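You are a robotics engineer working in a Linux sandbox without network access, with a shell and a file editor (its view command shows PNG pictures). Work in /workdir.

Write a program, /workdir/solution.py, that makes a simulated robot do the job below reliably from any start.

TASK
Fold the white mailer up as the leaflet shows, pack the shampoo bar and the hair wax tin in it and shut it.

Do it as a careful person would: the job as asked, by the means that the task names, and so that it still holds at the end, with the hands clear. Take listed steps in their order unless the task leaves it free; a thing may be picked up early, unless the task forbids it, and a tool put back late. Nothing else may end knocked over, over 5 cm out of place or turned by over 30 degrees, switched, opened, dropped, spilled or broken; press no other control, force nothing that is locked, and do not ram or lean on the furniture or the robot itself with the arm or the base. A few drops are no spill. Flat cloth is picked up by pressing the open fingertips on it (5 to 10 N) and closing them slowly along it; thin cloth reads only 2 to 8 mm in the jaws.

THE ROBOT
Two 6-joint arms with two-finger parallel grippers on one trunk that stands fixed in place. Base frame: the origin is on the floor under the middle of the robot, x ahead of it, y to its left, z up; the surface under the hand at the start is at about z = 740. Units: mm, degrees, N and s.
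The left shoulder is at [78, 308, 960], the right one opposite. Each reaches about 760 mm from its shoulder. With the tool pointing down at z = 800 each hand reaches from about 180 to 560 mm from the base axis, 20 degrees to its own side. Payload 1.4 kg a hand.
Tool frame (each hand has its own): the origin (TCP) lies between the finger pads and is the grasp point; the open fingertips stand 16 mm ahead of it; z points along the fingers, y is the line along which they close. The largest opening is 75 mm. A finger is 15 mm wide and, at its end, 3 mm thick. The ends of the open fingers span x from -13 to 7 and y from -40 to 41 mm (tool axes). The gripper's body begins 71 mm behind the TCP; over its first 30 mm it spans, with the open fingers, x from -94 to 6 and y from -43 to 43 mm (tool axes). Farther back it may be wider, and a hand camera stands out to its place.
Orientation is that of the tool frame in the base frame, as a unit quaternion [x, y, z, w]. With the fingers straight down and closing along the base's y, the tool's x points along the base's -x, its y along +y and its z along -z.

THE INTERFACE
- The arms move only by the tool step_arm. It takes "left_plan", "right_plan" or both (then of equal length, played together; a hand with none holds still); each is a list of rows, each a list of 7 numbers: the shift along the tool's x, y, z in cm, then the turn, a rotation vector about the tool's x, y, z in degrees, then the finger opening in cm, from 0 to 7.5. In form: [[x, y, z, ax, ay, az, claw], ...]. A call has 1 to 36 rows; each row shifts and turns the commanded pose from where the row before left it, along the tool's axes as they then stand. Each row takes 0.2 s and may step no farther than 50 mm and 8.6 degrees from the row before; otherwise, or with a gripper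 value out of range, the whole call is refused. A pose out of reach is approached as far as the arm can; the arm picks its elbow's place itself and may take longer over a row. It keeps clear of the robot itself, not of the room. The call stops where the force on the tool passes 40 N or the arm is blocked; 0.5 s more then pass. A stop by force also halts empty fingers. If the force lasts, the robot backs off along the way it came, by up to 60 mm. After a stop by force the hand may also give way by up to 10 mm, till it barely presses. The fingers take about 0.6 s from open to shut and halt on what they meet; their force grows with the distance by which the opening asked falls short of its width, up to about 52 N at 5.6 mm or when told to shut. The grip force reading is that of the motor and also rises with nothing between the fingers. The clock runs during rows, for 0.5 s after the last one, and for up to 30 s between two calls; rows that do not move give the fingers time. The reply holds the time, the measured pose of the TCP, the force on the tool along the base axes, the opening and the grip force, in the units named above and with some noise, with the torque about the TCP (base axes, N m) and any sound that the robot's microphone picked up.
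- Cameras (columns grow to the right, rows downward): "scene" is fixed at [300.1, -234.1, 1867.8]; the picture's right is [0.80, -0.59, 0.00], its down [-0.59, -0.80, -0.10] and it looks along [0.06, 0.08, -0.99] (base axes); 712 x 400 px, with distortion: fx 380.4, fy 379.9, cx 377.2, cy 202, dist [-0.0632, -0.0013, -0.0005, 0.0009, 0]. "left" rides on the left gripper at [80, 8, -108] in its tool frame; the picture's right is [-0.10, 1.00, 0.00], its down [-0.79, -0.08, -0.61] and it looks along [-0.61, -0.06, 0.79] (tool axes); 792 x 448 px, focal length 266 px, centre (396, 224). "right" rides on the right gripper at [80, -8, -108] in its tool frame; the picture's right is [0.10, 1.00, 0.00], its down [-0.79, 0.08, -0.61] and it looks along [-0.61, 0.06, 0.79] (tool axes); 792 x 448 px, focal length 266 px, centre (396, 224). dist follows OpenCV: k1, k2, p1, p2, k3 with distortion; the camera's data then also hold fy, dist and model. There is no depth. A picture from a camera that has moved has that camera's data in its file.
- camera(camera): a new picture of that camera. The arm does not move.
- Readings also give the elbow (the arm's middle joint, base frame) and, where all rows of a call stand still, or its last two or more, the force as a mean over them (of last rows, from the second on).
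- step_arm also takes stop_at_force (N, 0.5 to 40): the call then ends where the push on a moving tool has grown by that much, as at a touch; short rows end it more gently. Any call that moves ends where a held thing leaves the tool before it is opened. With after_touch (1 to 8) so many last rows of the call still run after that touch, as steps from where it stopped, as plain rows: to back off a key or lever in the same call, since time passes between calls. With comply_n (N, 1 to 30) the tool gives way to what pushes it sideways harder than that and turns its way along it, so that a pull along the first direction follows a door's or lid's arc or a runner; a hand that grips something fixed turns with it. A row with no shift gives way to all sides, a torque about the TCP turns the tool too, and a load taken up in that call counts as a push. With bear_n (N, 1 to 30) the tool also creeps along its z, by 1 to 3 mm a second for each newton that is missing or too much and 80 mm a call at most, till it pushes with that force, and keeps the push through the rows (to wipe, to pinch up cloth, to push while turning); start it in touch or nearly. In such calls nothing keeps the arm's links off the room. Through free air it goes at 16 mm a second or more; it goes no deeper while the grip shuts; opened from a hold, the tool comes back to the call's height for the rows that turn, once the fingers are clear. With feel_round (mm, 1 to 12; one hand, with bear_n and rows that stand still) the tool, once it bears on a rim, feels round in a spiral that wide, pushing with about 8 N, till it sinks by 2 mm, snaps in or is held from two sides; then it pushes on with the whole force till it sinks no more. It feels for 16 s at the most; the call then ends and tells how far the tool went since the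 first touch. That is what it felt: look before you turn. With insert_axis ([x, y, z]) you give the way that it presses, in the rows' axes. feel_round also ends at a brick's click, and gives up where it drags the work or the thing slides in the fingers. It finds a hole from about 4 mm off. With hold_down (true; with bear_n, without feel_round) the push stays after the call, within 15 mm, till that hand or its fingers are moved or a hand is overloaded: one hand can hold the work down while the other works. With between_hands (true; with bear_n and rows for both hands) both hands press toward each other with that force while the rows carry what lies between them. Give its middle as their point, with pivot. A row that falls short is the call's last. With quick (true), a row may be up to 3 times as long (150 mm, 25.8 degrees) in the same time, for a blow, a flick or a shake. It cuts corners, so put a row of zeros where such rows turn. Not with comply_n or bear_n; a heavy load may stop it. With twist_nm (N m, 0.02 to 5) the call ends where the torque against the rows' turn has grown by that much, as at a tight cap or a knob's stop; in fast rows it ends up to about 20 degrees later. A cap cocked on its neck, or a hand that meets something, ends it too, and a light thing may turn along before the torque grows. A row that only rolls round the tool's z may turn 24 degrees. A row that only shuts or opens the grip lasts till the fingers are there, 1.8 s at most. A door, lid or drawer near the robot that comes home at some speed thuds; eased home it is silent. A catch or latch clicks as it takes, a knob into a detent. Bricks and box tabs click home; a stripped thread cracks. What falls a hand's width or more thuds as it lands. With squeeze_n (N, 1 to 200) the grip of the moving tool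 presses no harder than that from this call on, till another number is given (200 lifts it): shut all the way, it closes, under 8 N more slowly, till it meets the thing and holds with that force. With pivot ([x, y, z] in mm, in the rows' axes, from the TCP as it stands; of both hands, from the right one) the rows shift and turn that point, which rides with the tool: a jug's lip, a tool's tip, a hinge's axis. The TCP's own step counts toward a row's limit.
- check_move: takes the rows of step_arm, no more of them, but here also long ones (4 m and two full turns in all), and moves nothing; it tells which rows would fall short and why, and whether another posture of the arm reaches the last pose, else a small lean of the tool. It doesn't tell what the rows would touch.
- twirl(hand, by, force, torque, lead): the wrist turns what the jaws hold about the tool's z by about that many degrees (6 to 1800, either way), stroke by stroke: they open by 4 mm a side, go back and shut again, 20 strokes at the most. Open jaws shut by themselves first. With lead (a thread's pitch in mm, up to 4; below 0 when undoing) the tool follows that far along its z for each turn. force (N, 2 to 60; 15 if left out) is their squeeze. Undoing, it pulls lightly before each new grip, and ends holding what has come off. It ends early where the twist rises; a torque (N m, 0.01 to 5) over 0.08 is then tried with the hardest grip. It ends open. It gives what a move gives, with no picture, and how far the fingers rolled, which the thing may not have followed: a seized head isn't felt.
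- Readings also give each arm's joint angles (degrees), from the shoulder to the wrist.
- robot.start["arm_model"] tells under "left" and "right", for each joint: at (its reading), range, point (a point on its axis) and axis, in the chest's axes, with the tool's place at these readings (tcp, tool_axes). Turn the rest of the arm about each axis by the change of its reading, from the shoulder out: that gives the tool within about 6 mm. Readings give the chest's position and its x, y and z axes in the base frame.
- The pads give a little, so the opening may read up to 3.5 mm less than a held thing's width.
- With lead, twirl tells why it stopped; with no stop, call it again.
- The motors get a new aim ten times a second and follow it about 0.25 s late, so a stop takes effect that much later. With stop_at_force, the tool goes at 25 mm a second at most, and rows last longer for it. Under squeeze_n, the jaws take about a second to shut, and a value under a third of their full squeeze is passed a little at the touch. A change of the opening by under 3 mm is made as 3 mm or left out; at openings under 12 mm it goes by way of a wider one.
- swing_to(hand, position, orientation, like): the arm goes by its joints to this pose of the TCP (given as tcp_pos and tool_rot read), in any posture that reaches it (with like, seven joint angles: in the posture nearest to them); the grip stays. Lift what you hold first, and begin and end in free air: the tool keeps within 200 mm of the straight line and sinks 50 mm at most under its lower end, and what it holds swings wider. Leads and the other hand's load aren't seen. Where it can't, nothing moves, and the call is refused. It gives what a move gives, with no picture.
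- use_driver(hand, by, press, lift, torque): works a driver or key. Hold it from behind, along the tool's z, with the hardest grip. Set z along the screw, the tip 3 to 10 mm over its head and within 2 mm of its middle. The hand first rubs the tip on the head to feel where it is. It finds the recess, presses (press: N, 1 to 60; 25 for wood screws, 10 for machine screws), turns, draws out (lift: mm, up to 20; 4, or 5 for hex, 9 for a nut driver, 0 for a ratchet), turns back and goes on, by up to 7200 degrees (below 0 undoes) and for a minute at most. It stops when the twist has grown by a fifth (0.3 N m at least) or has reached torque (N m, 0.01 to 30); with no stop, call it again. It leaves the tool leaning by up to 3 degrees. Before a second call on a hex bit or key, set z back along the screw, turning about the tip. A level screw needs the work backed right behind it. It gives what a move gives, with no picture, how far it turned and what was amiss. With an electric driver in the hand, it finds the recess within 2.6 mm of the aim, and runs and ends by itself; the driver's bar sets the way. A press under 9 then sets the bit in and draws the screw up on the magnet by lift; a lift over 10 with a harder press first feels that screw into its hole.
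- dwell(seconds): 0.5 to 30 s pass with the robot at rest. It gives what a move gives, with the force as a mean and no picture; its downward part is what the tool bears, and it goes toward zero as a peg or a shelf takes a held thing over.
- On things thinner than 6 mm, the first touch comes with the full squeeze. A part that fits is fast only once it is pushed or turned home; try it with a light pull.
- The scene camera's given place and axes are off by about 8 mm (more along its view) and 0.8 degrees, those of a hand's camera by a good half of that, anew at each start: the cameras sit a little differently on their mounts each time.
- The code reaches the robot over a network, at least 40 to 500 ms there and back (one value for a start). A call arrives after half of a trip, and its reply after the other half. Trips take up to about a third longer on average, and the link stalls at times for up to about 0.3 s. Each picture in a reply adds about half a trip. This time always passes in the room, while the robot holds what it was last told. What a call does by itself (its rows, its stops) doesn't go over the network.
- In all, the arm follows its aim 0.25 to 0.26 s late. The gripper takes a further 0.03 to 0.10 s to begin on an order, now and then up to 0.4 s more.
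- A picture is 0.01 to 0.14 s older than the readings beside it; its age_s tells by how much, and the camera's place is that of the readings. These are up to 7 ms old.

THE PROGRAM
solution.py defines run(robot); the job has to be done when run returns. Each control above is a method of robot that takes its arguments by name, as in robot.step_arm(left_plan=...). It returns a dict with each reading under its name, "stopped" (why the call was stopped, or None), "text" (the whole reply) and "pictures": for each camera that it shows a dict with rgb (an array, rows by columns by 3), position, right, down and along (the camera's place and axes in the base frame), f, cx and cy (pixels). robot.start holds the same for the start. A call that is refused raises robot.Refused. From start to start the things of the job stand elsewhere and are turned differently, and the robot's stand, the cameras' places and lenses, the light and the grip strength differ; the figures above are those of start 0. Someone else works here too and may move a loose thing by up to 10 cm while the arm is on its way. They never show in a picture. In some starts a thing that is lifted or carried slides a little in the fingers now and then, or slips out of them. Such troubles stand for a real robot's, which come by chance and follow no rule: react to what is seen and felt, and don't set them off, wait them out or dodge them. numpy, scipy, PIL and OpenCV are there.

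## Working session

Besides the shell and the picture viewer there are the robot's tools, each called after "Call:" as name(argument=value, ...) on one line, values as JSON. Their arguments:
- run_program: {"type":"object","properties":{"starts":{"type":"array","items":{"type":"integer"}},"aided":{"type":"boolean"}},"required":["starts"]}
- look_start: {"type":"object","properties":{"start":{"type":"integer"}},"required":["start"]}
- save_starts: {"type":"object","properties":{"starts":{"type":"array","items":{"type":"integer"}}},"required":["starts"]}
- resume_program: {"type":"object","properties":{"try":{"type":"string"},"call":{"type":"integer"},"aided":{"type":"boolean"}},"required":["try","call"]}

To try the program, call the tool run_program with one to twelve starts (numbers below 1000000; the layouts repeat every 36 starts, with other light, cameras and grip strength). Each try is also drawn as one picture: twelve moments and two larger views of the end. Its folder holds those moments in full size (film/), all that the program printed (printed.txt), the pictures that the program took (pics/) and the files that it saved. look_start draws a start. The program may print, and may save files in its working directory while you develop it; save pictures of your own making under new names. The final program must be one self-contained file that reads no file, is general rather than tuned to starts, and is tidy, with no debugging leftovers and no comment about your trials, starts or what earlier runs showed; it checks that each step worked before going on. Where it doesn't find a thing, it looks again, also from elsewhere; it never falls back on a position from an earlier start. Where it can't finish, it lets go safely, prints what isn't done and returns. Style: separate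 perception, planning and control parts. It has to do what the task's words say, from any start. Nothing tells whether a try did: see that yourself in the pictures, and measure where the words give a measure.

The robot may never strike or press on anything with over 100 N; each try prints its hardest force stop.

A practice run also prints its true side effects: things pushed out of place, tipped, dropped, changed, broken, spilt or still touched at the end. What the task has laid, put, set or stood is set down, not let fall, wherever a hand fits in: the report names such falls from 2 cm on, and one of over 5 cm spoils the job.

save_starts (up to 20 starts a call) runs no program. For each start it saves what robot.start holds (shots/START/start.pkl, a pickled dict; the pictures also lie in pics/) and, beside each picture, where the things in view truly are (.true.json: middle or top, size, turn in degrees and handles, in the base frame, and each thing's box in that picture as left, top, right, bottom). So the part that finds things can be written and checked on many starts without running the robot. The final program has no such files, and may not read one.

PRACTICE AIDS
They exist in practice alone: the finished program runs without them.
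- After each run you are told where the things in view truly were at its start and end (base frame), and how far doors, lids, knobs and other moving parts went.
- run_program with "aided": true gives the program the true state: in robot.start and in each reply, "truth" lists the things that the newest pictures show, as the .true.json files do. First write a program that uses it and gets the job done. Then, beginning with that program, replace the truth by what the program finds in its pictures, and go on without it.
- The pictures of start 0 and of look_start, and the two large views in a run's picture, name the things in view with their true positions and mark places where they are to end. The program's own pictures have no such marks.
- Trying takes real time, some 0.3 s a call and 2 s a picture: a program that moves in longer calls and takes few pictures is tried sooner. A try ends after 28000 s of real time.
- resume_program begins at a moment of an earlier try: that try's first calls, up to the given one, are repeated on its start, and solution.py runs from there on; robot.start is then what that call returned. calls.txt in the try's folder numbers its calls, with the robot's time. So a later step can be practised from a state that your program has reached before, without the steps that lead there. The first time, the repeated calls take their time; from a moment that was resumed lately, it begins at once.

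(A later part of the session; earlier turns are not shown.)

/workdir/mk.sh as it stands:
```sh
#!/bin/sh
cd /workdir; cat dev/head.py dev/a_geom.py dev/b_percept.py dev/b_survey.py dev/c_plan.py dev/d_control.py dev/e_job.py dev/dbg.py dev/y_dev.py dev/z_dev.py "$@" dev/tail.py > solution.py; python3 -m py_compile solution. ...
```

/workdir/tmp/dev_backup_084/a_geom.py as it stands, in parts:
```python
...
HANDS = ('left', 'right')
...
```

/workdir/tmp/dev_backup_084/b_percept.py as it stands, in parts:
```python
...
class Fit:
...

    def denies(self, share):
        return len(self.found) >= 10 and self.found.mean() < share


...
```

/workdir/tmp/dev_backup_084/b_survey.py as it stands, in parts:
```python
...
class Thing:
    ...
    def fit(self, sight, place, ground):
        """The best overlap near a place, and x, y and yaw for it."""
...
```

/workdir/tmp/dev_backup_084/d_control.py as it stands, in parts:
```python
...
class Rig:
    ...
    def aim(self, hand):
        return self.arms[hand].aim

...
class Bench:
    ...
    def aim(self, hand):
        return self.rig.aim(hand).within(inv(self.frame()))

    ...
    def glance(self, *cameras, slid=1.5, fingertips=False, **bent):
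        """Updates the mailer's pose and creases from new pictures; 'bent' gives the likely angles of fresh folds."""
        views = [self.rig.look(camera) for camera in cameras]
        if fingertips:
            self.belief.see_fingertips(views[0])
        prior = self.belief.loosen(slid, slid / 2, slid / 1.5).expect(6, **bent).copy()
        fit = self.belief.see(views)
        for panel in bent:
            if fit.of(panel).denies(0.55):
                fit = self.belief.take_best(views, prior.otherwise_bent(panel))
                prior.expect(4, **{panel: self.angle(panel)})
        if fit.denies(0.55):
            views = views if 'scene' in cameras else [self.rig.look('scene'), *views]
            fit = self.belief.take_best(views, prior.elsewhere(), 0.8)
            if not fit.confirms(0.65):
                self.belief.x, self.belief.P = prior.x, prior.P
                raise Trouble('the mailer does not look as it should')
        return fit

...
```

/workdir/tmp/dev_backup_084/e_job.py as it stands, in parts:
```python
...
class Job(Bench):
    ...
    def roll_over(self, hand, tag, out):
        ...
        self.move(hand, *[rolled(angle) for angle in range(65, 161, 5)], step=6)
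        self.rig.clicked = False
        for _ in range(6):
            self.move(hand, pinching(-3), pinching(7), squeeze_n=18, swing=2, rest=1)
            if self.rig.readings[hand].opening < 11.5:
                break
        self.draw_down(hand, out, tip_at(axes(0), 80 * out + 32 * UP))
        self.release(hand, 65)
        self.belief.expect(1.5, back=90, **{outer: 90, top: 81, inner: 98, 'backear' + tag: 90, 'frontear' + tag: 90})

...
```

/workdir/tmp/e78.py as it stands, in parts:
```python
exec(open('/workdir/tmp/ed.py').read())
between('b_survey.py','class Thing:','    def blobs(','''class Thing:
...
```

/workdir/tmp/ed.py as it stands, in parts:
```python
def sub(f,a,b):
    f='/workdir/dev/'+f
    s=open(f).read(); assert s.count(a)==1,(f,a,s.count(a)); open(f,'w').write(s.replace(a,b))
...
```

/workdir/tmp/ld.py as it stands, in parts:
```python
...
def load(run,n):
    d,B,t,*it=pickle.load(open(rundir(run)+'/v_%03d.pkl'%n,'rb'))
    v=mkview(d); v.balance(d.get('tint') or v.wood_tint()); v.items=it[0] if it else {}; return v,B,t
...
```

```bash
cd /workdir && for r in 081_start10 081_start3 081_start8; do echo $r; awk '/==== .* shut the lid/{p=1} p' runs/$r/log.txt | cut -c1-170; done | head -150
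```

```text
081_start10
==== 487 t917 shut the lid
488 t921 press_wall:1861 r[78 9 72] d[-1 1 0] F[3 -6 1] w9 | 
  G 489-489 press_wall:1861 r 0.78/213 0.1s B[420 -7 -90] err[3.9 1.3 -0.6] topR=89/85 | 
490 t922 press_wall:1861 r[80 9 72] d[0 1 -0] F[-1 2 -0] w0 | 
491 t926 press_wall:1862 r[84 -3 55] d[5 -11 -9] F[2 -2 22] w0 | 
  G 492-493 shut_lid:1954 ls 0.84/482 0.2s B[420 -7 -90] err[4.0 0.6 -0.6] innerL=94/85 | 
494 t932 shut_lid:1972 l[31 32 157] d[1 -1 0] F[-1 -4 -2] w75 | 
495 t934 follow:1390 l[29 7 159] d[-1 1 -3] F[1 4 -1] w75 | lid=6 back=91
496 t935 follow:1390 l[30 -12 158] d[0 2 4] F[-1 -3 2] w75 | lid=23
497 t936 follow:1390 l[31 -12 157] d[1 2 4] F[0 1 2] w75 | 
498 t937 follow:1390 l[30 -13 156] d[0 1 2] F[1 2 2] w75 | 
499 t939 follow:1390 l[29 -15 150] d[-0 -1 -3] F[2 8 3] w50 | lid=32
500 t940 follow:1390 l[29 -23 140] d[-1 -3 -3] F[2 9 2] w50 | innerR=92 lid=35
501 t941 follow:1390 l[29 -23 139] d[-1 -4 -3] F[2 8 2] w50 | 
502 t942 follow:1390 l[29 -22 139] d[-1 -3 -3] F[1 3 0] w50 | 
503 t944 follow:1390 l[32 -21 130] d[2 -3 2] F[1 3 1] w50 | tuck=69
504 t945 follow:1390 l[30 -17 116] d[0 -0 1] F[1 2 2] w50 | tuck=88 lid=41
505 t947 follow:1390 l[30 -16 103] d[-0 -2 1] F[0 0 3] w50 | tuck=97 lid=48
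506 t948 follow:1390 l[29 -16 93] d[-0 -6 1] F[-2 -3 7] w50 | tuck=103 lid=55
507 t949 follow:1390 l[30 -15 90] d[-0 -5 -2] F[-3 -4 7] w50 | tuck=106
508 t950 follow:1390 l[30 -14 90] d[0 -4 -3] F[-2 -5 5] w50 | 
509 t952 follow:1390 l[30 -16 80] d[-0 -2 -4] F[1 0 2] w50 | topR=88 tuck=110 lid=64
510 t952 follow:1390 l[30 -16 80] d[-0 -2 -5] F[0 -2 2] w50 | 
511 t954 follow:1390 l[30 -16 80] d[-0 -2 -5] F[1 -2 2] w50 | 
512 t955 follow:1390 l[29 -17 74] d[-1 -2 -3] F[1 -1 2] w50 | lid=70
513 t956 follow:1390 l[27 -32 77] d[-3 1 -4] F[1 4 1] w50 | tuck=104
514 t958 follow:1390 l[27 -32 77] d[-3 0 -4] F[1 3 0] w50 | 
515 t959 follow:1390 l[27 -33 78] d[-3 -1 -3] F[3 7 -1] w50 | 
516 t960 follow:1390 l[29 -42 80] d[-1 5 2] F[0 4 -0] w50 | 
517 t961 follow:1390 l[29 -43 81] d[-0 5 3] F[0 3 0] w50 | 
518 t962 follow:1390 l[30 -43 80] d[-0 4 2] F[-0 3 1] w50 | 
519 t964 follow:1390 l[32 -57 64] d[2 -5 -2] F[-1 1 2] w50 | tuck=96 lid=83
520 t965 follow:1390 l[32 -57 64] d[2 -6 -2] F[0 0 2] w50 | 
521 t966 follow:1390 l[31 -57 64] d[1 -5 -2] F[-0 1 1] w50 | 
522 t967 shut_lid:1976 l[28 -56 51] d[-2 -3 -4] F[-3 -3 5] w50 | tuck=88 lid=92 wingL=89
523 t968 shut_lid:1977 l[27 -56 50] d[-3 -3 -5] F[-0 0 8] w50 | 
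525 t980 let_go:1363 l[31 -53 69] d[1 -0 2] F[-1 -1 -5] w50 | innerR=90
526 t981 let_go:1364 l[-25 -68 95] d[0 1 -0] F[2 1 -1] w50 | 
527 t985 let_go:1363 r[79 8 77] d[-0 -0 1] F[0 -1 -2] w0 | 
528 t987 let_go:1364 r[109 -26 118] d[-0 1 2] F[-1 3 -0] w0 | 
529 t990 shut_lid:1981 l[-349 -89 180] d[-1 -1 0] F[2 -5 -2] w73 r[331 -93 179] d[-1 -1 -1] F[-1 -2 -1] w75 | 
  G 530-532 shut_lid:1983 slr 0.81/618 0.3s B[422 -7 -89] innerR=97/90 innerL=94/85 | 
DONE 990.4 B[422 -7 -89] innerR=97/90 innerL=94/85
topR=90 outerR=90 topL=94 innerR=90 wingR=89 outerL=90 innerL=85 wingL=89 lid=92 front=89 back=91
081_start3
==== 508 t1041 shut the lid
509 t1045 press_wall:1861 r[79 8 72] d[-0 0 -0] F[2 -1 4] w10 | 
  G 510-510 press_wall:1861 r 0.80/211 0.1s B[416 -3 -89] err[-5.7 -2.9 -0.4] topR=88/94 innerR=99/85 | 
511 t1047 press_wall:1861 r[79 8 72] d[-0 -0 0] F[1 -1 -0] w0 | 
512 t1051 press_wall:1862 r[84 -4 53] d[5 -12 -11] F[2 0 24] w0 | 
  G 513-514 shut_lid:1954 ls 0.86/505 0.2s B[417 -3 -89] err[-5.4 -2.5 -0.2] topR=89/94 innerR=99/85 innerL=95/87 | 
515 t1057 shut_lid:1972 l[30 35 156] d[0 -2 0] F[-2 -5 -0] w75 | 
516 t1059 follow:1390 l[29 8 160] d[-1 1 -2] F[3 9 -0] w75 | lid=5
517 t1061 follow:1390 l[31 -11 159] d[1 3 5] F[-0 6 2] w75 | lid=22
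518 t1062 follow:1390 l[30 -12 156] d[-0 1 2] F[0 2 2] w75 | 
519 t1063 follow:1390 l[29 -14 152] d[-0 0 -1] F[-3 -8 1] w52 | lid=30
520 t1065 follow:1390 l[29 -23 138] d[-1 -4 -4] F[-1 -2 2] w49 | lid=36
521 t1066 follow:1390 l[29 -23 138] d[-1 -4 -4] F[0 3 0] w49 | 
522 t1068 follow:1390 l[29 -23 139] d[-1 -4 -4] F[-0 2 -2] w49 | 
523 t1069 follow:1390 l[31 -21 132] d[1 -3 4] F[1 3 2] w49 | tuck=69
524 t1070 follow:1390 l[30 -20 130] d[1 -2 2] F[-1 -1 1] w49 | 
525 t1072 follow:1390 l[29 -17 115] d[-0 -0 0] F[1 2 2] w49 | tuck=89 lid=42
526 t1073 follow:1390 l[29 -16 102] d[-1 -2 0] F[0 -0 3] w49 | tuck=99 lid=49
527 t1075 follow:1390 l[29 -16 91] d[-1 -6 -1] F[-2 -3 6] w49 | tuck=106 lid=56
528 t1076 follow:1390 l[29 -15 89] d[-0 -5 -3] F[-1 -3 6] w49 | 
529 t1077 follow:1390 l[29 -15 89] d[-1 -5 -4] F[-1 -4 3] w49 | tuck=109
530 t1078 follow:1390 l[29 -16 79] d[-1 -3 -5] F[2 0 3] w49 | lid=65
531 t1080 follow:1390 l[29 -16 79] d[-1 -3 -5] F[1 -2 2] w49 | 
532 t1081 follow:1390 l[29 -16 80] d[-1 -3 -4] F[3 -1 1] w49 | 
533 t1082 follow:1390 l[28 -17 74] d[-2 -2 -2] F[-0 -2 2] w49 | tuck=111 lid=69
534 t1084 follow:1390 l[27 -32 78] d[-2 0 -3] F[1 4 -0] w49 | tuck=105
535 t1086 follow:1390 l[28 -40 80] d[-2 7 2] F[1 3 0] w49 | 
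536 t1087 follow:1390 l[28 -43 79] d[-2 4 1] F[-0 4 1] w49 | 
537 t1088 follow:1390 l[29 -49 77] d[-1 -2 -1] F[1 1 1] w49 | lid=73
538 t1090 follow:1390 l[30 -56 63] d[0 -4 -4] F[-0 2 4] w49 | tuck=95 lid=84
539 t1091 follow:1390 l[30 -56 62] d[0 -4 -4] F[-1 1 3] w49 | 
540 t1092 follow:1390 l[30 -56 63] d[-0 -4 -4] F[0 1 3] w49 | 
541 t1093 shut_lid:1976 l[27 -55 51] d[-2 -3 -4] F[1 0 4] w49 | tuck=88 lid=92
542 t1095 shut_lid:1977 l[26 -56 49] d[-3 -3 -6] F[2 1 8] w49 | 
544 t1106 let_go:1363 l[30 -52 68] d[0 0 1] F[1 -0 -2] w49 | 
545 t1108 let_go:1364 l[-26 -69 96] d[-0 0 0] F[2 1 -1] w49 | 
546 t1112 let_go:1363 r[79 7 77] d[-1 -0 1] F[0 -0 -1] w0 | 
547 t1114 let_go:1364 r[110 -26 117] d[-0 1 1] F[-0 2 -1] w0 | 
548 t1117 shut_lid:1981 l[-343 -84 179] d[0 -2 -1] F[0 -2 -0] w75 r[336 -92 180] d[-0 -1 0] F[-2 -5 -2] w75 | 
  G 549-551 shut_lid:1983 slr 0.83/638 0.3s B[418 -2 -89] topR=88/94 innerR=99/85 innerL=95/87 | 
DONE 1117.3 B[418 -2 -89] topR=88/94 innerR=99/85 innerL=95/87
topR=94 topL=92 outerR=90 outerL=90 innerR=85 wingR=89 innerL=87 wingL=89 lid=92 front=89 tuck=88 back=91
081_start8
==== 525 t932 shut the lid
526 t935 press_wall:1861 r[80 11 74] d[1 3 2] F[-1 -1 2] w2 | 
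  G 527-527 press_wall:1861 r 0.81/222 0.1s B[413 -4 -91] err[4.1 0.0 -0.3] topR=87/94 innerR=96/85 topL=89/94 | 
528 t936 press_wall:1861 r[81 6 70] d[1 -2 -2] F[0 2 -0] w0 | 
529 t937 press_wall:1861 r[78 8 75] d[-2 -0 3] F[1 -1 -2] w0 | 
530 t938 press_wall:1861 r[79 8 73] d[-1 -0 1] F[0 -0 1] w0 | 
531 t939 press_wall:1861 r[78 7 73] d[-1 -1 1] F[1 -1 1] w0 | 
532 t943 press_wall:1862 r[85 -1 55] d[6 -9 -9] F[1 -3 22] w0 | 
  G 533-534 shut_lid:1954 ls 0.84/424 0.2s B[413 -3 -91] err[3.4 0.7 -0.3] topR=88/94 innerR=96/85 topL=89/94 innerL=99/86 | 
535 t948 shut_lid:1972 l[29 27 156] d[-0 -1 -2] F[-2 -2 0] w75 | 
536 t949 shut_lid:1972 l[30 29 158] d[-0 0 1] F[-1 -3 -1] w75 | 
537 t951 follow:1390 l[30 6 161] d[-0 -1 -1] F[-0 2 -1] w75 | lid=8
538 t952 follow:1390 l[31 -14 154] d[1 0 1] F[-0 -3 1] w75 | lid=26 back=91
539 t954 follow:1390 l[30 -11 152] d[0 3 -2] F[-3 -8 -0] w50 | lid=28
540 t955 follow:1390 l[30 -11 152] d[-0 3 -2] F[-1 -4 -0] w50 | 
541 t956 follow:1390 l[30 -15 144] d[-0 4 2] F[1 6 1] w50 | tuck=65
542 t957 follow:1390 l[29 -16 144] d[-1 3 2] F[-1 1 -0] w50 | 
543 t959 follow:1390 l[32 -14 137] d[2 4 9] F[-0 3 4] w50 | tuck=78
544 t960 follow:1390 l[31 -23 129] d[1 -5 1] F[-0 3 2] w50 | tuck=69 lid=37 wingL=87
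545 t961 follow:1390 l[30 -23 128] d[1 -5 -0] F[0 -1 2] w50 | 
546 t962 follow:1390 l[28 -23 110] d[-2 -6 -5] F[-1 1 3] w50 | tuck=79 lid=48
547 t963 follow:1390 l[28 -23 109] d[-1 -6 -6] F[0 2 3] w50 | 
548 t964 follow:1390 l[27 -21 109] d[-3 -4 -5] F[0 -1 2] w50 | tuck=82
549 t966 follow:1390 l[27 -18 100] d[-3 -5 -1] F[1 1 4] w50 | tuck=94 lid=52
550 t967 follow:1390 l[27 -19 99] d[-3 -5 -3] F[0 -1 3] w50 | 
551 t968 follow:1390 l[27 -18 99] d[-3 -4 -3] F[-1 -2 2] w50 | 
552 t969 follow:1390 l[28 -15 89] d[-2 -5 -3] F[-3 -3 5] w50 | tuck=109 lid=58
553 t970 follow:1390 l[28 -14 88] d[-2 -4 -4] F[-3 -5 4] w50 | 
554 t971 follow:1390 l[28 -14 88] d[-2 -3 -4] F[-3 -4 4] w50 | 
555 t972 follow:1390 l[29 -15 81] d[-0 -1 -3] F[2 4 1] w50 | tuck=114 lid=64
556 t974 follow:1390 l[29 -14 81] d[-1 -1 -3] F[0 -2 0] w50 | 
557 t974 follow:1390 l[29 -14 82] d[-1 -0 -2] F[0 0 1] w50 | 
558 t976 follow:1390 l[30 -12 80] d[1 4 4] F[0 -1 2] w50 | tuck=120
559 t977 follow:1390 l[30 -11 80] d[1 4 4] F[0 -2 2] w50 | lid=60
560 t978 follow:1390 l[31 -11 80] d[1 4 3] F[-0 -2 2] w50 | 
561 t979 follow:1390 l[28 -29 81] d[-2 3 0] F[0 4 1] w50 | tuck=106 lid=63
562 t980 follow:1390 l[28 -37 83] d[-2 11 5] F[1 7 1] w50 | 
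563 t981 follow:1390 l[28 -47 78] d[-2 -0 -0] F[0 3 2] w50 | tuck=103 lid=72
564 t983 follow:1390 l[30 -57 63] d[-0 -5 -3] F[-2 -3 1] w50 | tuck=96 lid=83
565 t984 follow:1390 l[30 -57 61] d[1 -5 -5] F[-2 -2 2] w50 | 
566 t985 follow:1390 l[29 -55 62] d[-1 -4 -5] F[0 -1 2] w50 | 
567 t986 shut_lid:1976 l[28 -55 51] d[-2 -2 -4] F[-0 -0 5] w50 | tuck=88 lid=92
568 t988 shut_lid:1977 l[26 -53 50] d[-4 -1 -6] F[-2 -5 9] w50 | 
570 t998 let_go:1363 l[31 -52 69] d[1 0 1] F[-1 -2 -2] w49 | 
571 t1000 let_go:1364 l[-25 -66 98] d[0 3 2] F[2 1 -0] w49 | 
572 t1004 let_go:1363 r[82 6 75] d[2 -1 -1] F[-1 1 -2] w0 | 
573 t1006 let_go:1364 r[108 -28 115] d[-2 -1 -1] F[-2 2 -1] w0 | 
574 t1009 shut_lid:1981 l[-343 -94 178] d[-1 -3 -2] F[4 -4 -1] w74 r[339 -78 179] d[1 -2 -1] F[-0 -2 -0] w75 | 
  G 575-577 shut_lid:1983 slr 0.83/552 0.3s B[414 -3 -91] topR=87/94 topL=89/94 innerR=96/85 innerL=98/86 | 
DONE 1009.0 B[414 -3 -91] topR=87/94 topL=89/94 innerR=96/85 innerL=98/86
topR=94 topL=94 outerR=90 innerR=85 wingR=90 outerL=90 innerL=86 wingL=89 lid=92 front=89 back=91
```

```bash
cd /workdir && sed -n '/^CARD/,/^def camera_mount/p' dev/a_geom.py | head -150; sed -n 1,110p dev/c_plan.py
```

```text
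CARD = 3.0
TABLE = 740.0


def level_pose(x, y, yaw):
    return hom(turn(UP, yaw), [x, y, TABLE])


def mirror(points):
    return [(-x, y) for x, y in points][::-1]


def arc(cx, cy, r, first, last, n=5):
    return [(cx + r * np.cos(a), cy + r * np.sin(a)) for a in np.radians(np.linspace(first, last, n))]


def panel_table():
    """name -> (parent, a point of its crease, direction away from the crease, outline), on the flat blank."""
    tuck = [(67.5, 212)] + arc(50.5, 248.7, 17, 0, 90)
    ear = [(80, 54.8), (124, 54.8), (127.3, 58), (127.3, 95.3), (103, 108.7), (80, 110.5)]
    table = {
        'floor': (None, (0, 0), (0, 1), [(83.2, -51.5), (83.2, 51.5), (-83.2, 51.5), (-83.2, -51.5)]),
        'front': ('floor', (0, -51.5), (0, -1),
                  [(-80, -51.5), (-80, -112)] + arc(0, -112, 9.5, 180, 0) + [(80, -112), (80, -51.5)]),
        'back': ('floor', (0, 51.5), (0, 1), [(80, 51.5), (80, 112.5), (-80, 112.5), (-80, 51.5)]),
        'lid': ('back', (0, 112.5), (0, 1), [(72.1, 112.5), (72.1, 212), (-72.1, 212), (-72.1, 112.5)]),
        'tuck': ('lid', (0, 212), (0, 1), tuck + mirror(tuck)),
    }
    sides = {
        'outer': ('floor', 83.2, [(83.2, -53), (144.3, -53), (144.3, 53), (83.2, 53)]),
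        'top': ('outer', 144.3, [(144.3, -49), (151.1, -49), (151.1, 49), (144.3, 49)]),
        'inner': ('top', 151.1, [(151.1, -49), (209.8, -46), (209.8, 46), (151.1, 49)]),
        'backear': ('back', 80, ear),
        'frontear': ('front', 80, [(x, -y) for x, y in ear][::-1]),
        'wing': ('lid', 72.1, [(72.1, 114.5), (85, 117.8), (97, 124.5), (110, 137.5), (123.5, 156),
                               (123.5, 187.5), (72.1, 204)]),
    }
    for tag, s in (('R', 1), ('L', -1)):
        for name, (parent, x, outline) in sides.items():
            table[name + tag] = (parent + tag if parent in sides else parent, (s * x, 0), (s, 0),
                                 outline if s > 0 else mirror(outline))
    return table


PANELS = panel_table()
NAMES = list(PANELS)
FOLDS = NAMES[1:]


def panel_poses(angles):
    """Pose of each panel in the mailer's frame, for crease angles in degrees."""
    poses = {'floor': np.eye(4)}
    for name in FOLDS:
        parent, point, out, _ = PANELS[name]
        R = turn((out[1], -out[0], 0), angles.get(name, 0))
        c = np.array([*point, 0.0])
        poses[name] = poses[parent] @ hom(R, c - R @ c)
    return poses


def carried_by(name):
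    """The panel and all that hang on it."""
    return [name] + [m for child in FOLDS if PANELS[child][0] == name for m in carried_by(child)]


# ---------------------------------------------------------------- the arms

def slab(x0, x1, y0, y1, z):
    return [(x, y, z) for x in (x0, x1) for y in (y0, y1)]


def hand_hulls(hand, opening):
    """Corners of convex pieces that make up a hand, in its tool frame."""
    cuts = [slab(-1, 7, 0, 1.6, 16), slab(-21, 7, 0, 6, -10), slab(-40, 7, 0, 16, -32),
            slab(-62, 7, 0, 23, -47), slab(-90, 7, 0, 23, -53), slab(-90, 7, 0, 23, -70)]
    hulls = [(np.array(a + b) + [0, opening / 2, 0]) * [1, s, 1] for s in (1, -1) for a, b in zip(cuts, cuts[1:])]
    hulls.append(np.array(slab(-94, 7, -43, 43, -62) + slab(-94, 7, -43, 43, -95)))
    hulls.append(np.array([(x, y, z) for x, y in arc(-44, 0, 33, 0, 315, 8) for z in (-95, -200)]))
    y = 8 if hand == 'left' else -8
    hulls.append(np.array(slab(-15, 80, y - 7, y + 7, -112) + slab(-15, 80, y - 7, y + 7, -128)))
    hulls.append(np.array(slab(72, 104, y - 15, y + 15, -102) + slab(72, 104, y - 15, y + 15, -134)))
    return [h.astype(float) for h in hulls]


def camera_mount(hand):

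# ---------------------------------------------------------------- planning
# Aims are made in the mailer's frame, with z counted from the table.

class Aim:
    """Where a hand is to be, how wide, and the load that it is to put on what it touches (N, N mm at the TCP)."""

    def __init__(self, pose, opening, load=None):
        self.pose, self.opening = pose, opening
        self.load = np.zeros(6) if load is None else load

    def toward(self, other, u):
        return Aim(blend(self.pose, other.pose, u), self.opening + u * (other.opening - self.opening),
                   self.load + u * (other.load - self.load))

    def shifted(self, by):
        return Aim(hom(t=by) @ self.pose, self.opening, self.load)

    def backed(self, distance):
        """Drawn back along the fingers, without load."""
        return Aim(self.pose @ hom(t=[0, 0, -distance]), self.opening)

    def opened(self, opening):
        return Aim(self.pose, opening, self.load)

    def pushing(self, force, tip=TIP):
        return Aim(self.pose, self.opening, np.r_[force, np.cross(self.pose[:3, :3] @ tip, force)])

    def within(self, T):
        """This aim, given in the frame T, in the frame that T is given in."""
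        return Aim(T @ self.pose, self.opening, (self.load.reshape(2, 3) @ T[:3, :3].T).ravel())


def tip_at(R, point, opening=0.0, tip=TIP):
    """The aim that puts a point of the hand, turned by R, at a place."""
    return Aim(hom(R, np.asarray(point, float) - R @ np.asarray(tip, float)), opening)


def leaning(toward, degrees):
    """Direction of fingers that point down and lean with their tips toward a level direction."""
    a = np.radians(degrees)
    return unit([*toward[:2], 0]) * np.sin(a) - UP * np.cos(a)


def hand_axes(toward, degrees, camera):
    """Tool axes for fingers that lean with their tips toward a level direction, the camera on the given side."""
    return frame(leaning(toward, degrees), camera)


def from_side(out, lean, swing=0.0, roll=0.0):
    """Tool axes for a hand that leans out to a side with its camera below, then swung toward the lid and rolled."""
    return turn(UP, out[0] * swing) @ hand_axes(-out, lean, out) @ turn(UP, out[0] * roll)


def over_lid(near):
    """The way by which a hand comes over the raised lid from behind it, with its camera toward 'near'."""
    return [tip_at(hand_axes(-near, 40, near), 20 * near + [0, y, 238]) for y in (140, 70, 0)]


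def finger_tip(R, opening, side):
    """The end of the finger that lies toward a side, in the tool frame."""
    return TIP + [0, np.copysign(opening / 2, R[:, 1] @ side), 0]


def on_panel(name, point, angles):
    """Where a point of the flat blank (z from the card's middle) comes to lie, with z from the table."""
    return apply(panel_poses(angles)[name], point) + UP * CARD / 2


def panel_axes(name, angles):
    """The directions away from a panel's crease and out of its inner face."""
    R = panel_poses(angles)[name][:3, :3]
    return R @ [*PANELS[name][2], 0], R[:, 2]


class Stroke:
    """The way of a fingertip that pushes a panel round its crease from outside."""
    STANDOFF = 3.0

    def __init__(self, panel, radius, offset, axes, angles, yielding=lambda angle: {}):
        """The tip is 'radius' from the crease and 'offset' along it. For each angle 'axes' gives the tool's
        axes and 'yielding' the angles of other creases that give way."""
        self.panel, self.radius, self.axes, self.angles, self.yielding = panel, radius, axes, dict(angles), yielding
        _, point, out, _ = PANELS[panel]
        self.hinge = np.array([*point, 0.0]) + offset * np.abs([out[1], out[0], 0])
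        self.point = self.hinge + radius * np.array([*out, 0]) - UP * self.STANDOFF

    def state(self, angle):
        return {**self.angles, **self.yielding(angle), self.panel: angle}

    def aim(self, angle, moment=0.0):
        state = self.state(angle)
        aim = tip_at(self.axes(angle), on_panel(self.panel, self.point, state))
        return aim.pushing(panel_axes(self.panel, state)[1] * moment / self.radius)

    def aims(self, first, last, first_moment=0.0, last_moment=0.0):
        n = int(abs(last - first) / 8) + 2
        return [self.aim(*v) for v in np.linspace([first, first_moment], [last, last_moment], n)[1:]]

    def angle_at(self, tip, near):
        """The panel's angle, somewhere near the given one, when the fingertip is at this place."""
        out, normal = panel_axes(self.panel, self.state(near))
        arm = tip - on_panel(self.panel, self.hinge, self.state(near))
        return near + np.degrees(np.arctan2(arm @ normal, arm @ out) + self.STANDOFF / self.radius)


def outward(chain, point):
    """The level direction and the distance from an arm's base to a point."""
    way = np.array([*(np.asarray(point)[:2] - chain.points[0, :2]), 0])
    return unit(way), np.linalg.norm(way)
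```

```bash
cd /workdir && python3 - <<'E'
exec(open('/workdir/tmp/ed.py').read())
sub('dev/d_control.py', """        if fit.denies(0.55):
            views = views if""", """        held = any(self.rig.aim(hand).load.any() for hand in HANDS)
        if fit.denies(0.4, 80) if held else fit.denies(0.55):
            views = views if""")
sub('dev/b_percept.py', """    def denies(self, share):
        return len(self.found) >= 10 and""", """    def denies(self, share, points=10):
        return len(self.found) >= points and""")
sub('dev/e_job.py', """**{outer: 90, top: 81, inner: 98, 'backear' + tag: 90, 'frontear' + tag: 90})""", """**{outer: 90, top: 91, inner: 88, 'backear' + tag: 90, 'frontear' + tag: 90})""")
E
./mk.sh; cat tmp/plan.json
```

```text
{"troubles": 4, "minutes": 70}Traceback (most recent call last):
  File "<stdin>", line 2, in <module>
  File "<string>", line 3, in sub
FileNotFoundError: [Errno 2] No such file or directory: '/workdir/dev/dev/d_control.py'
```

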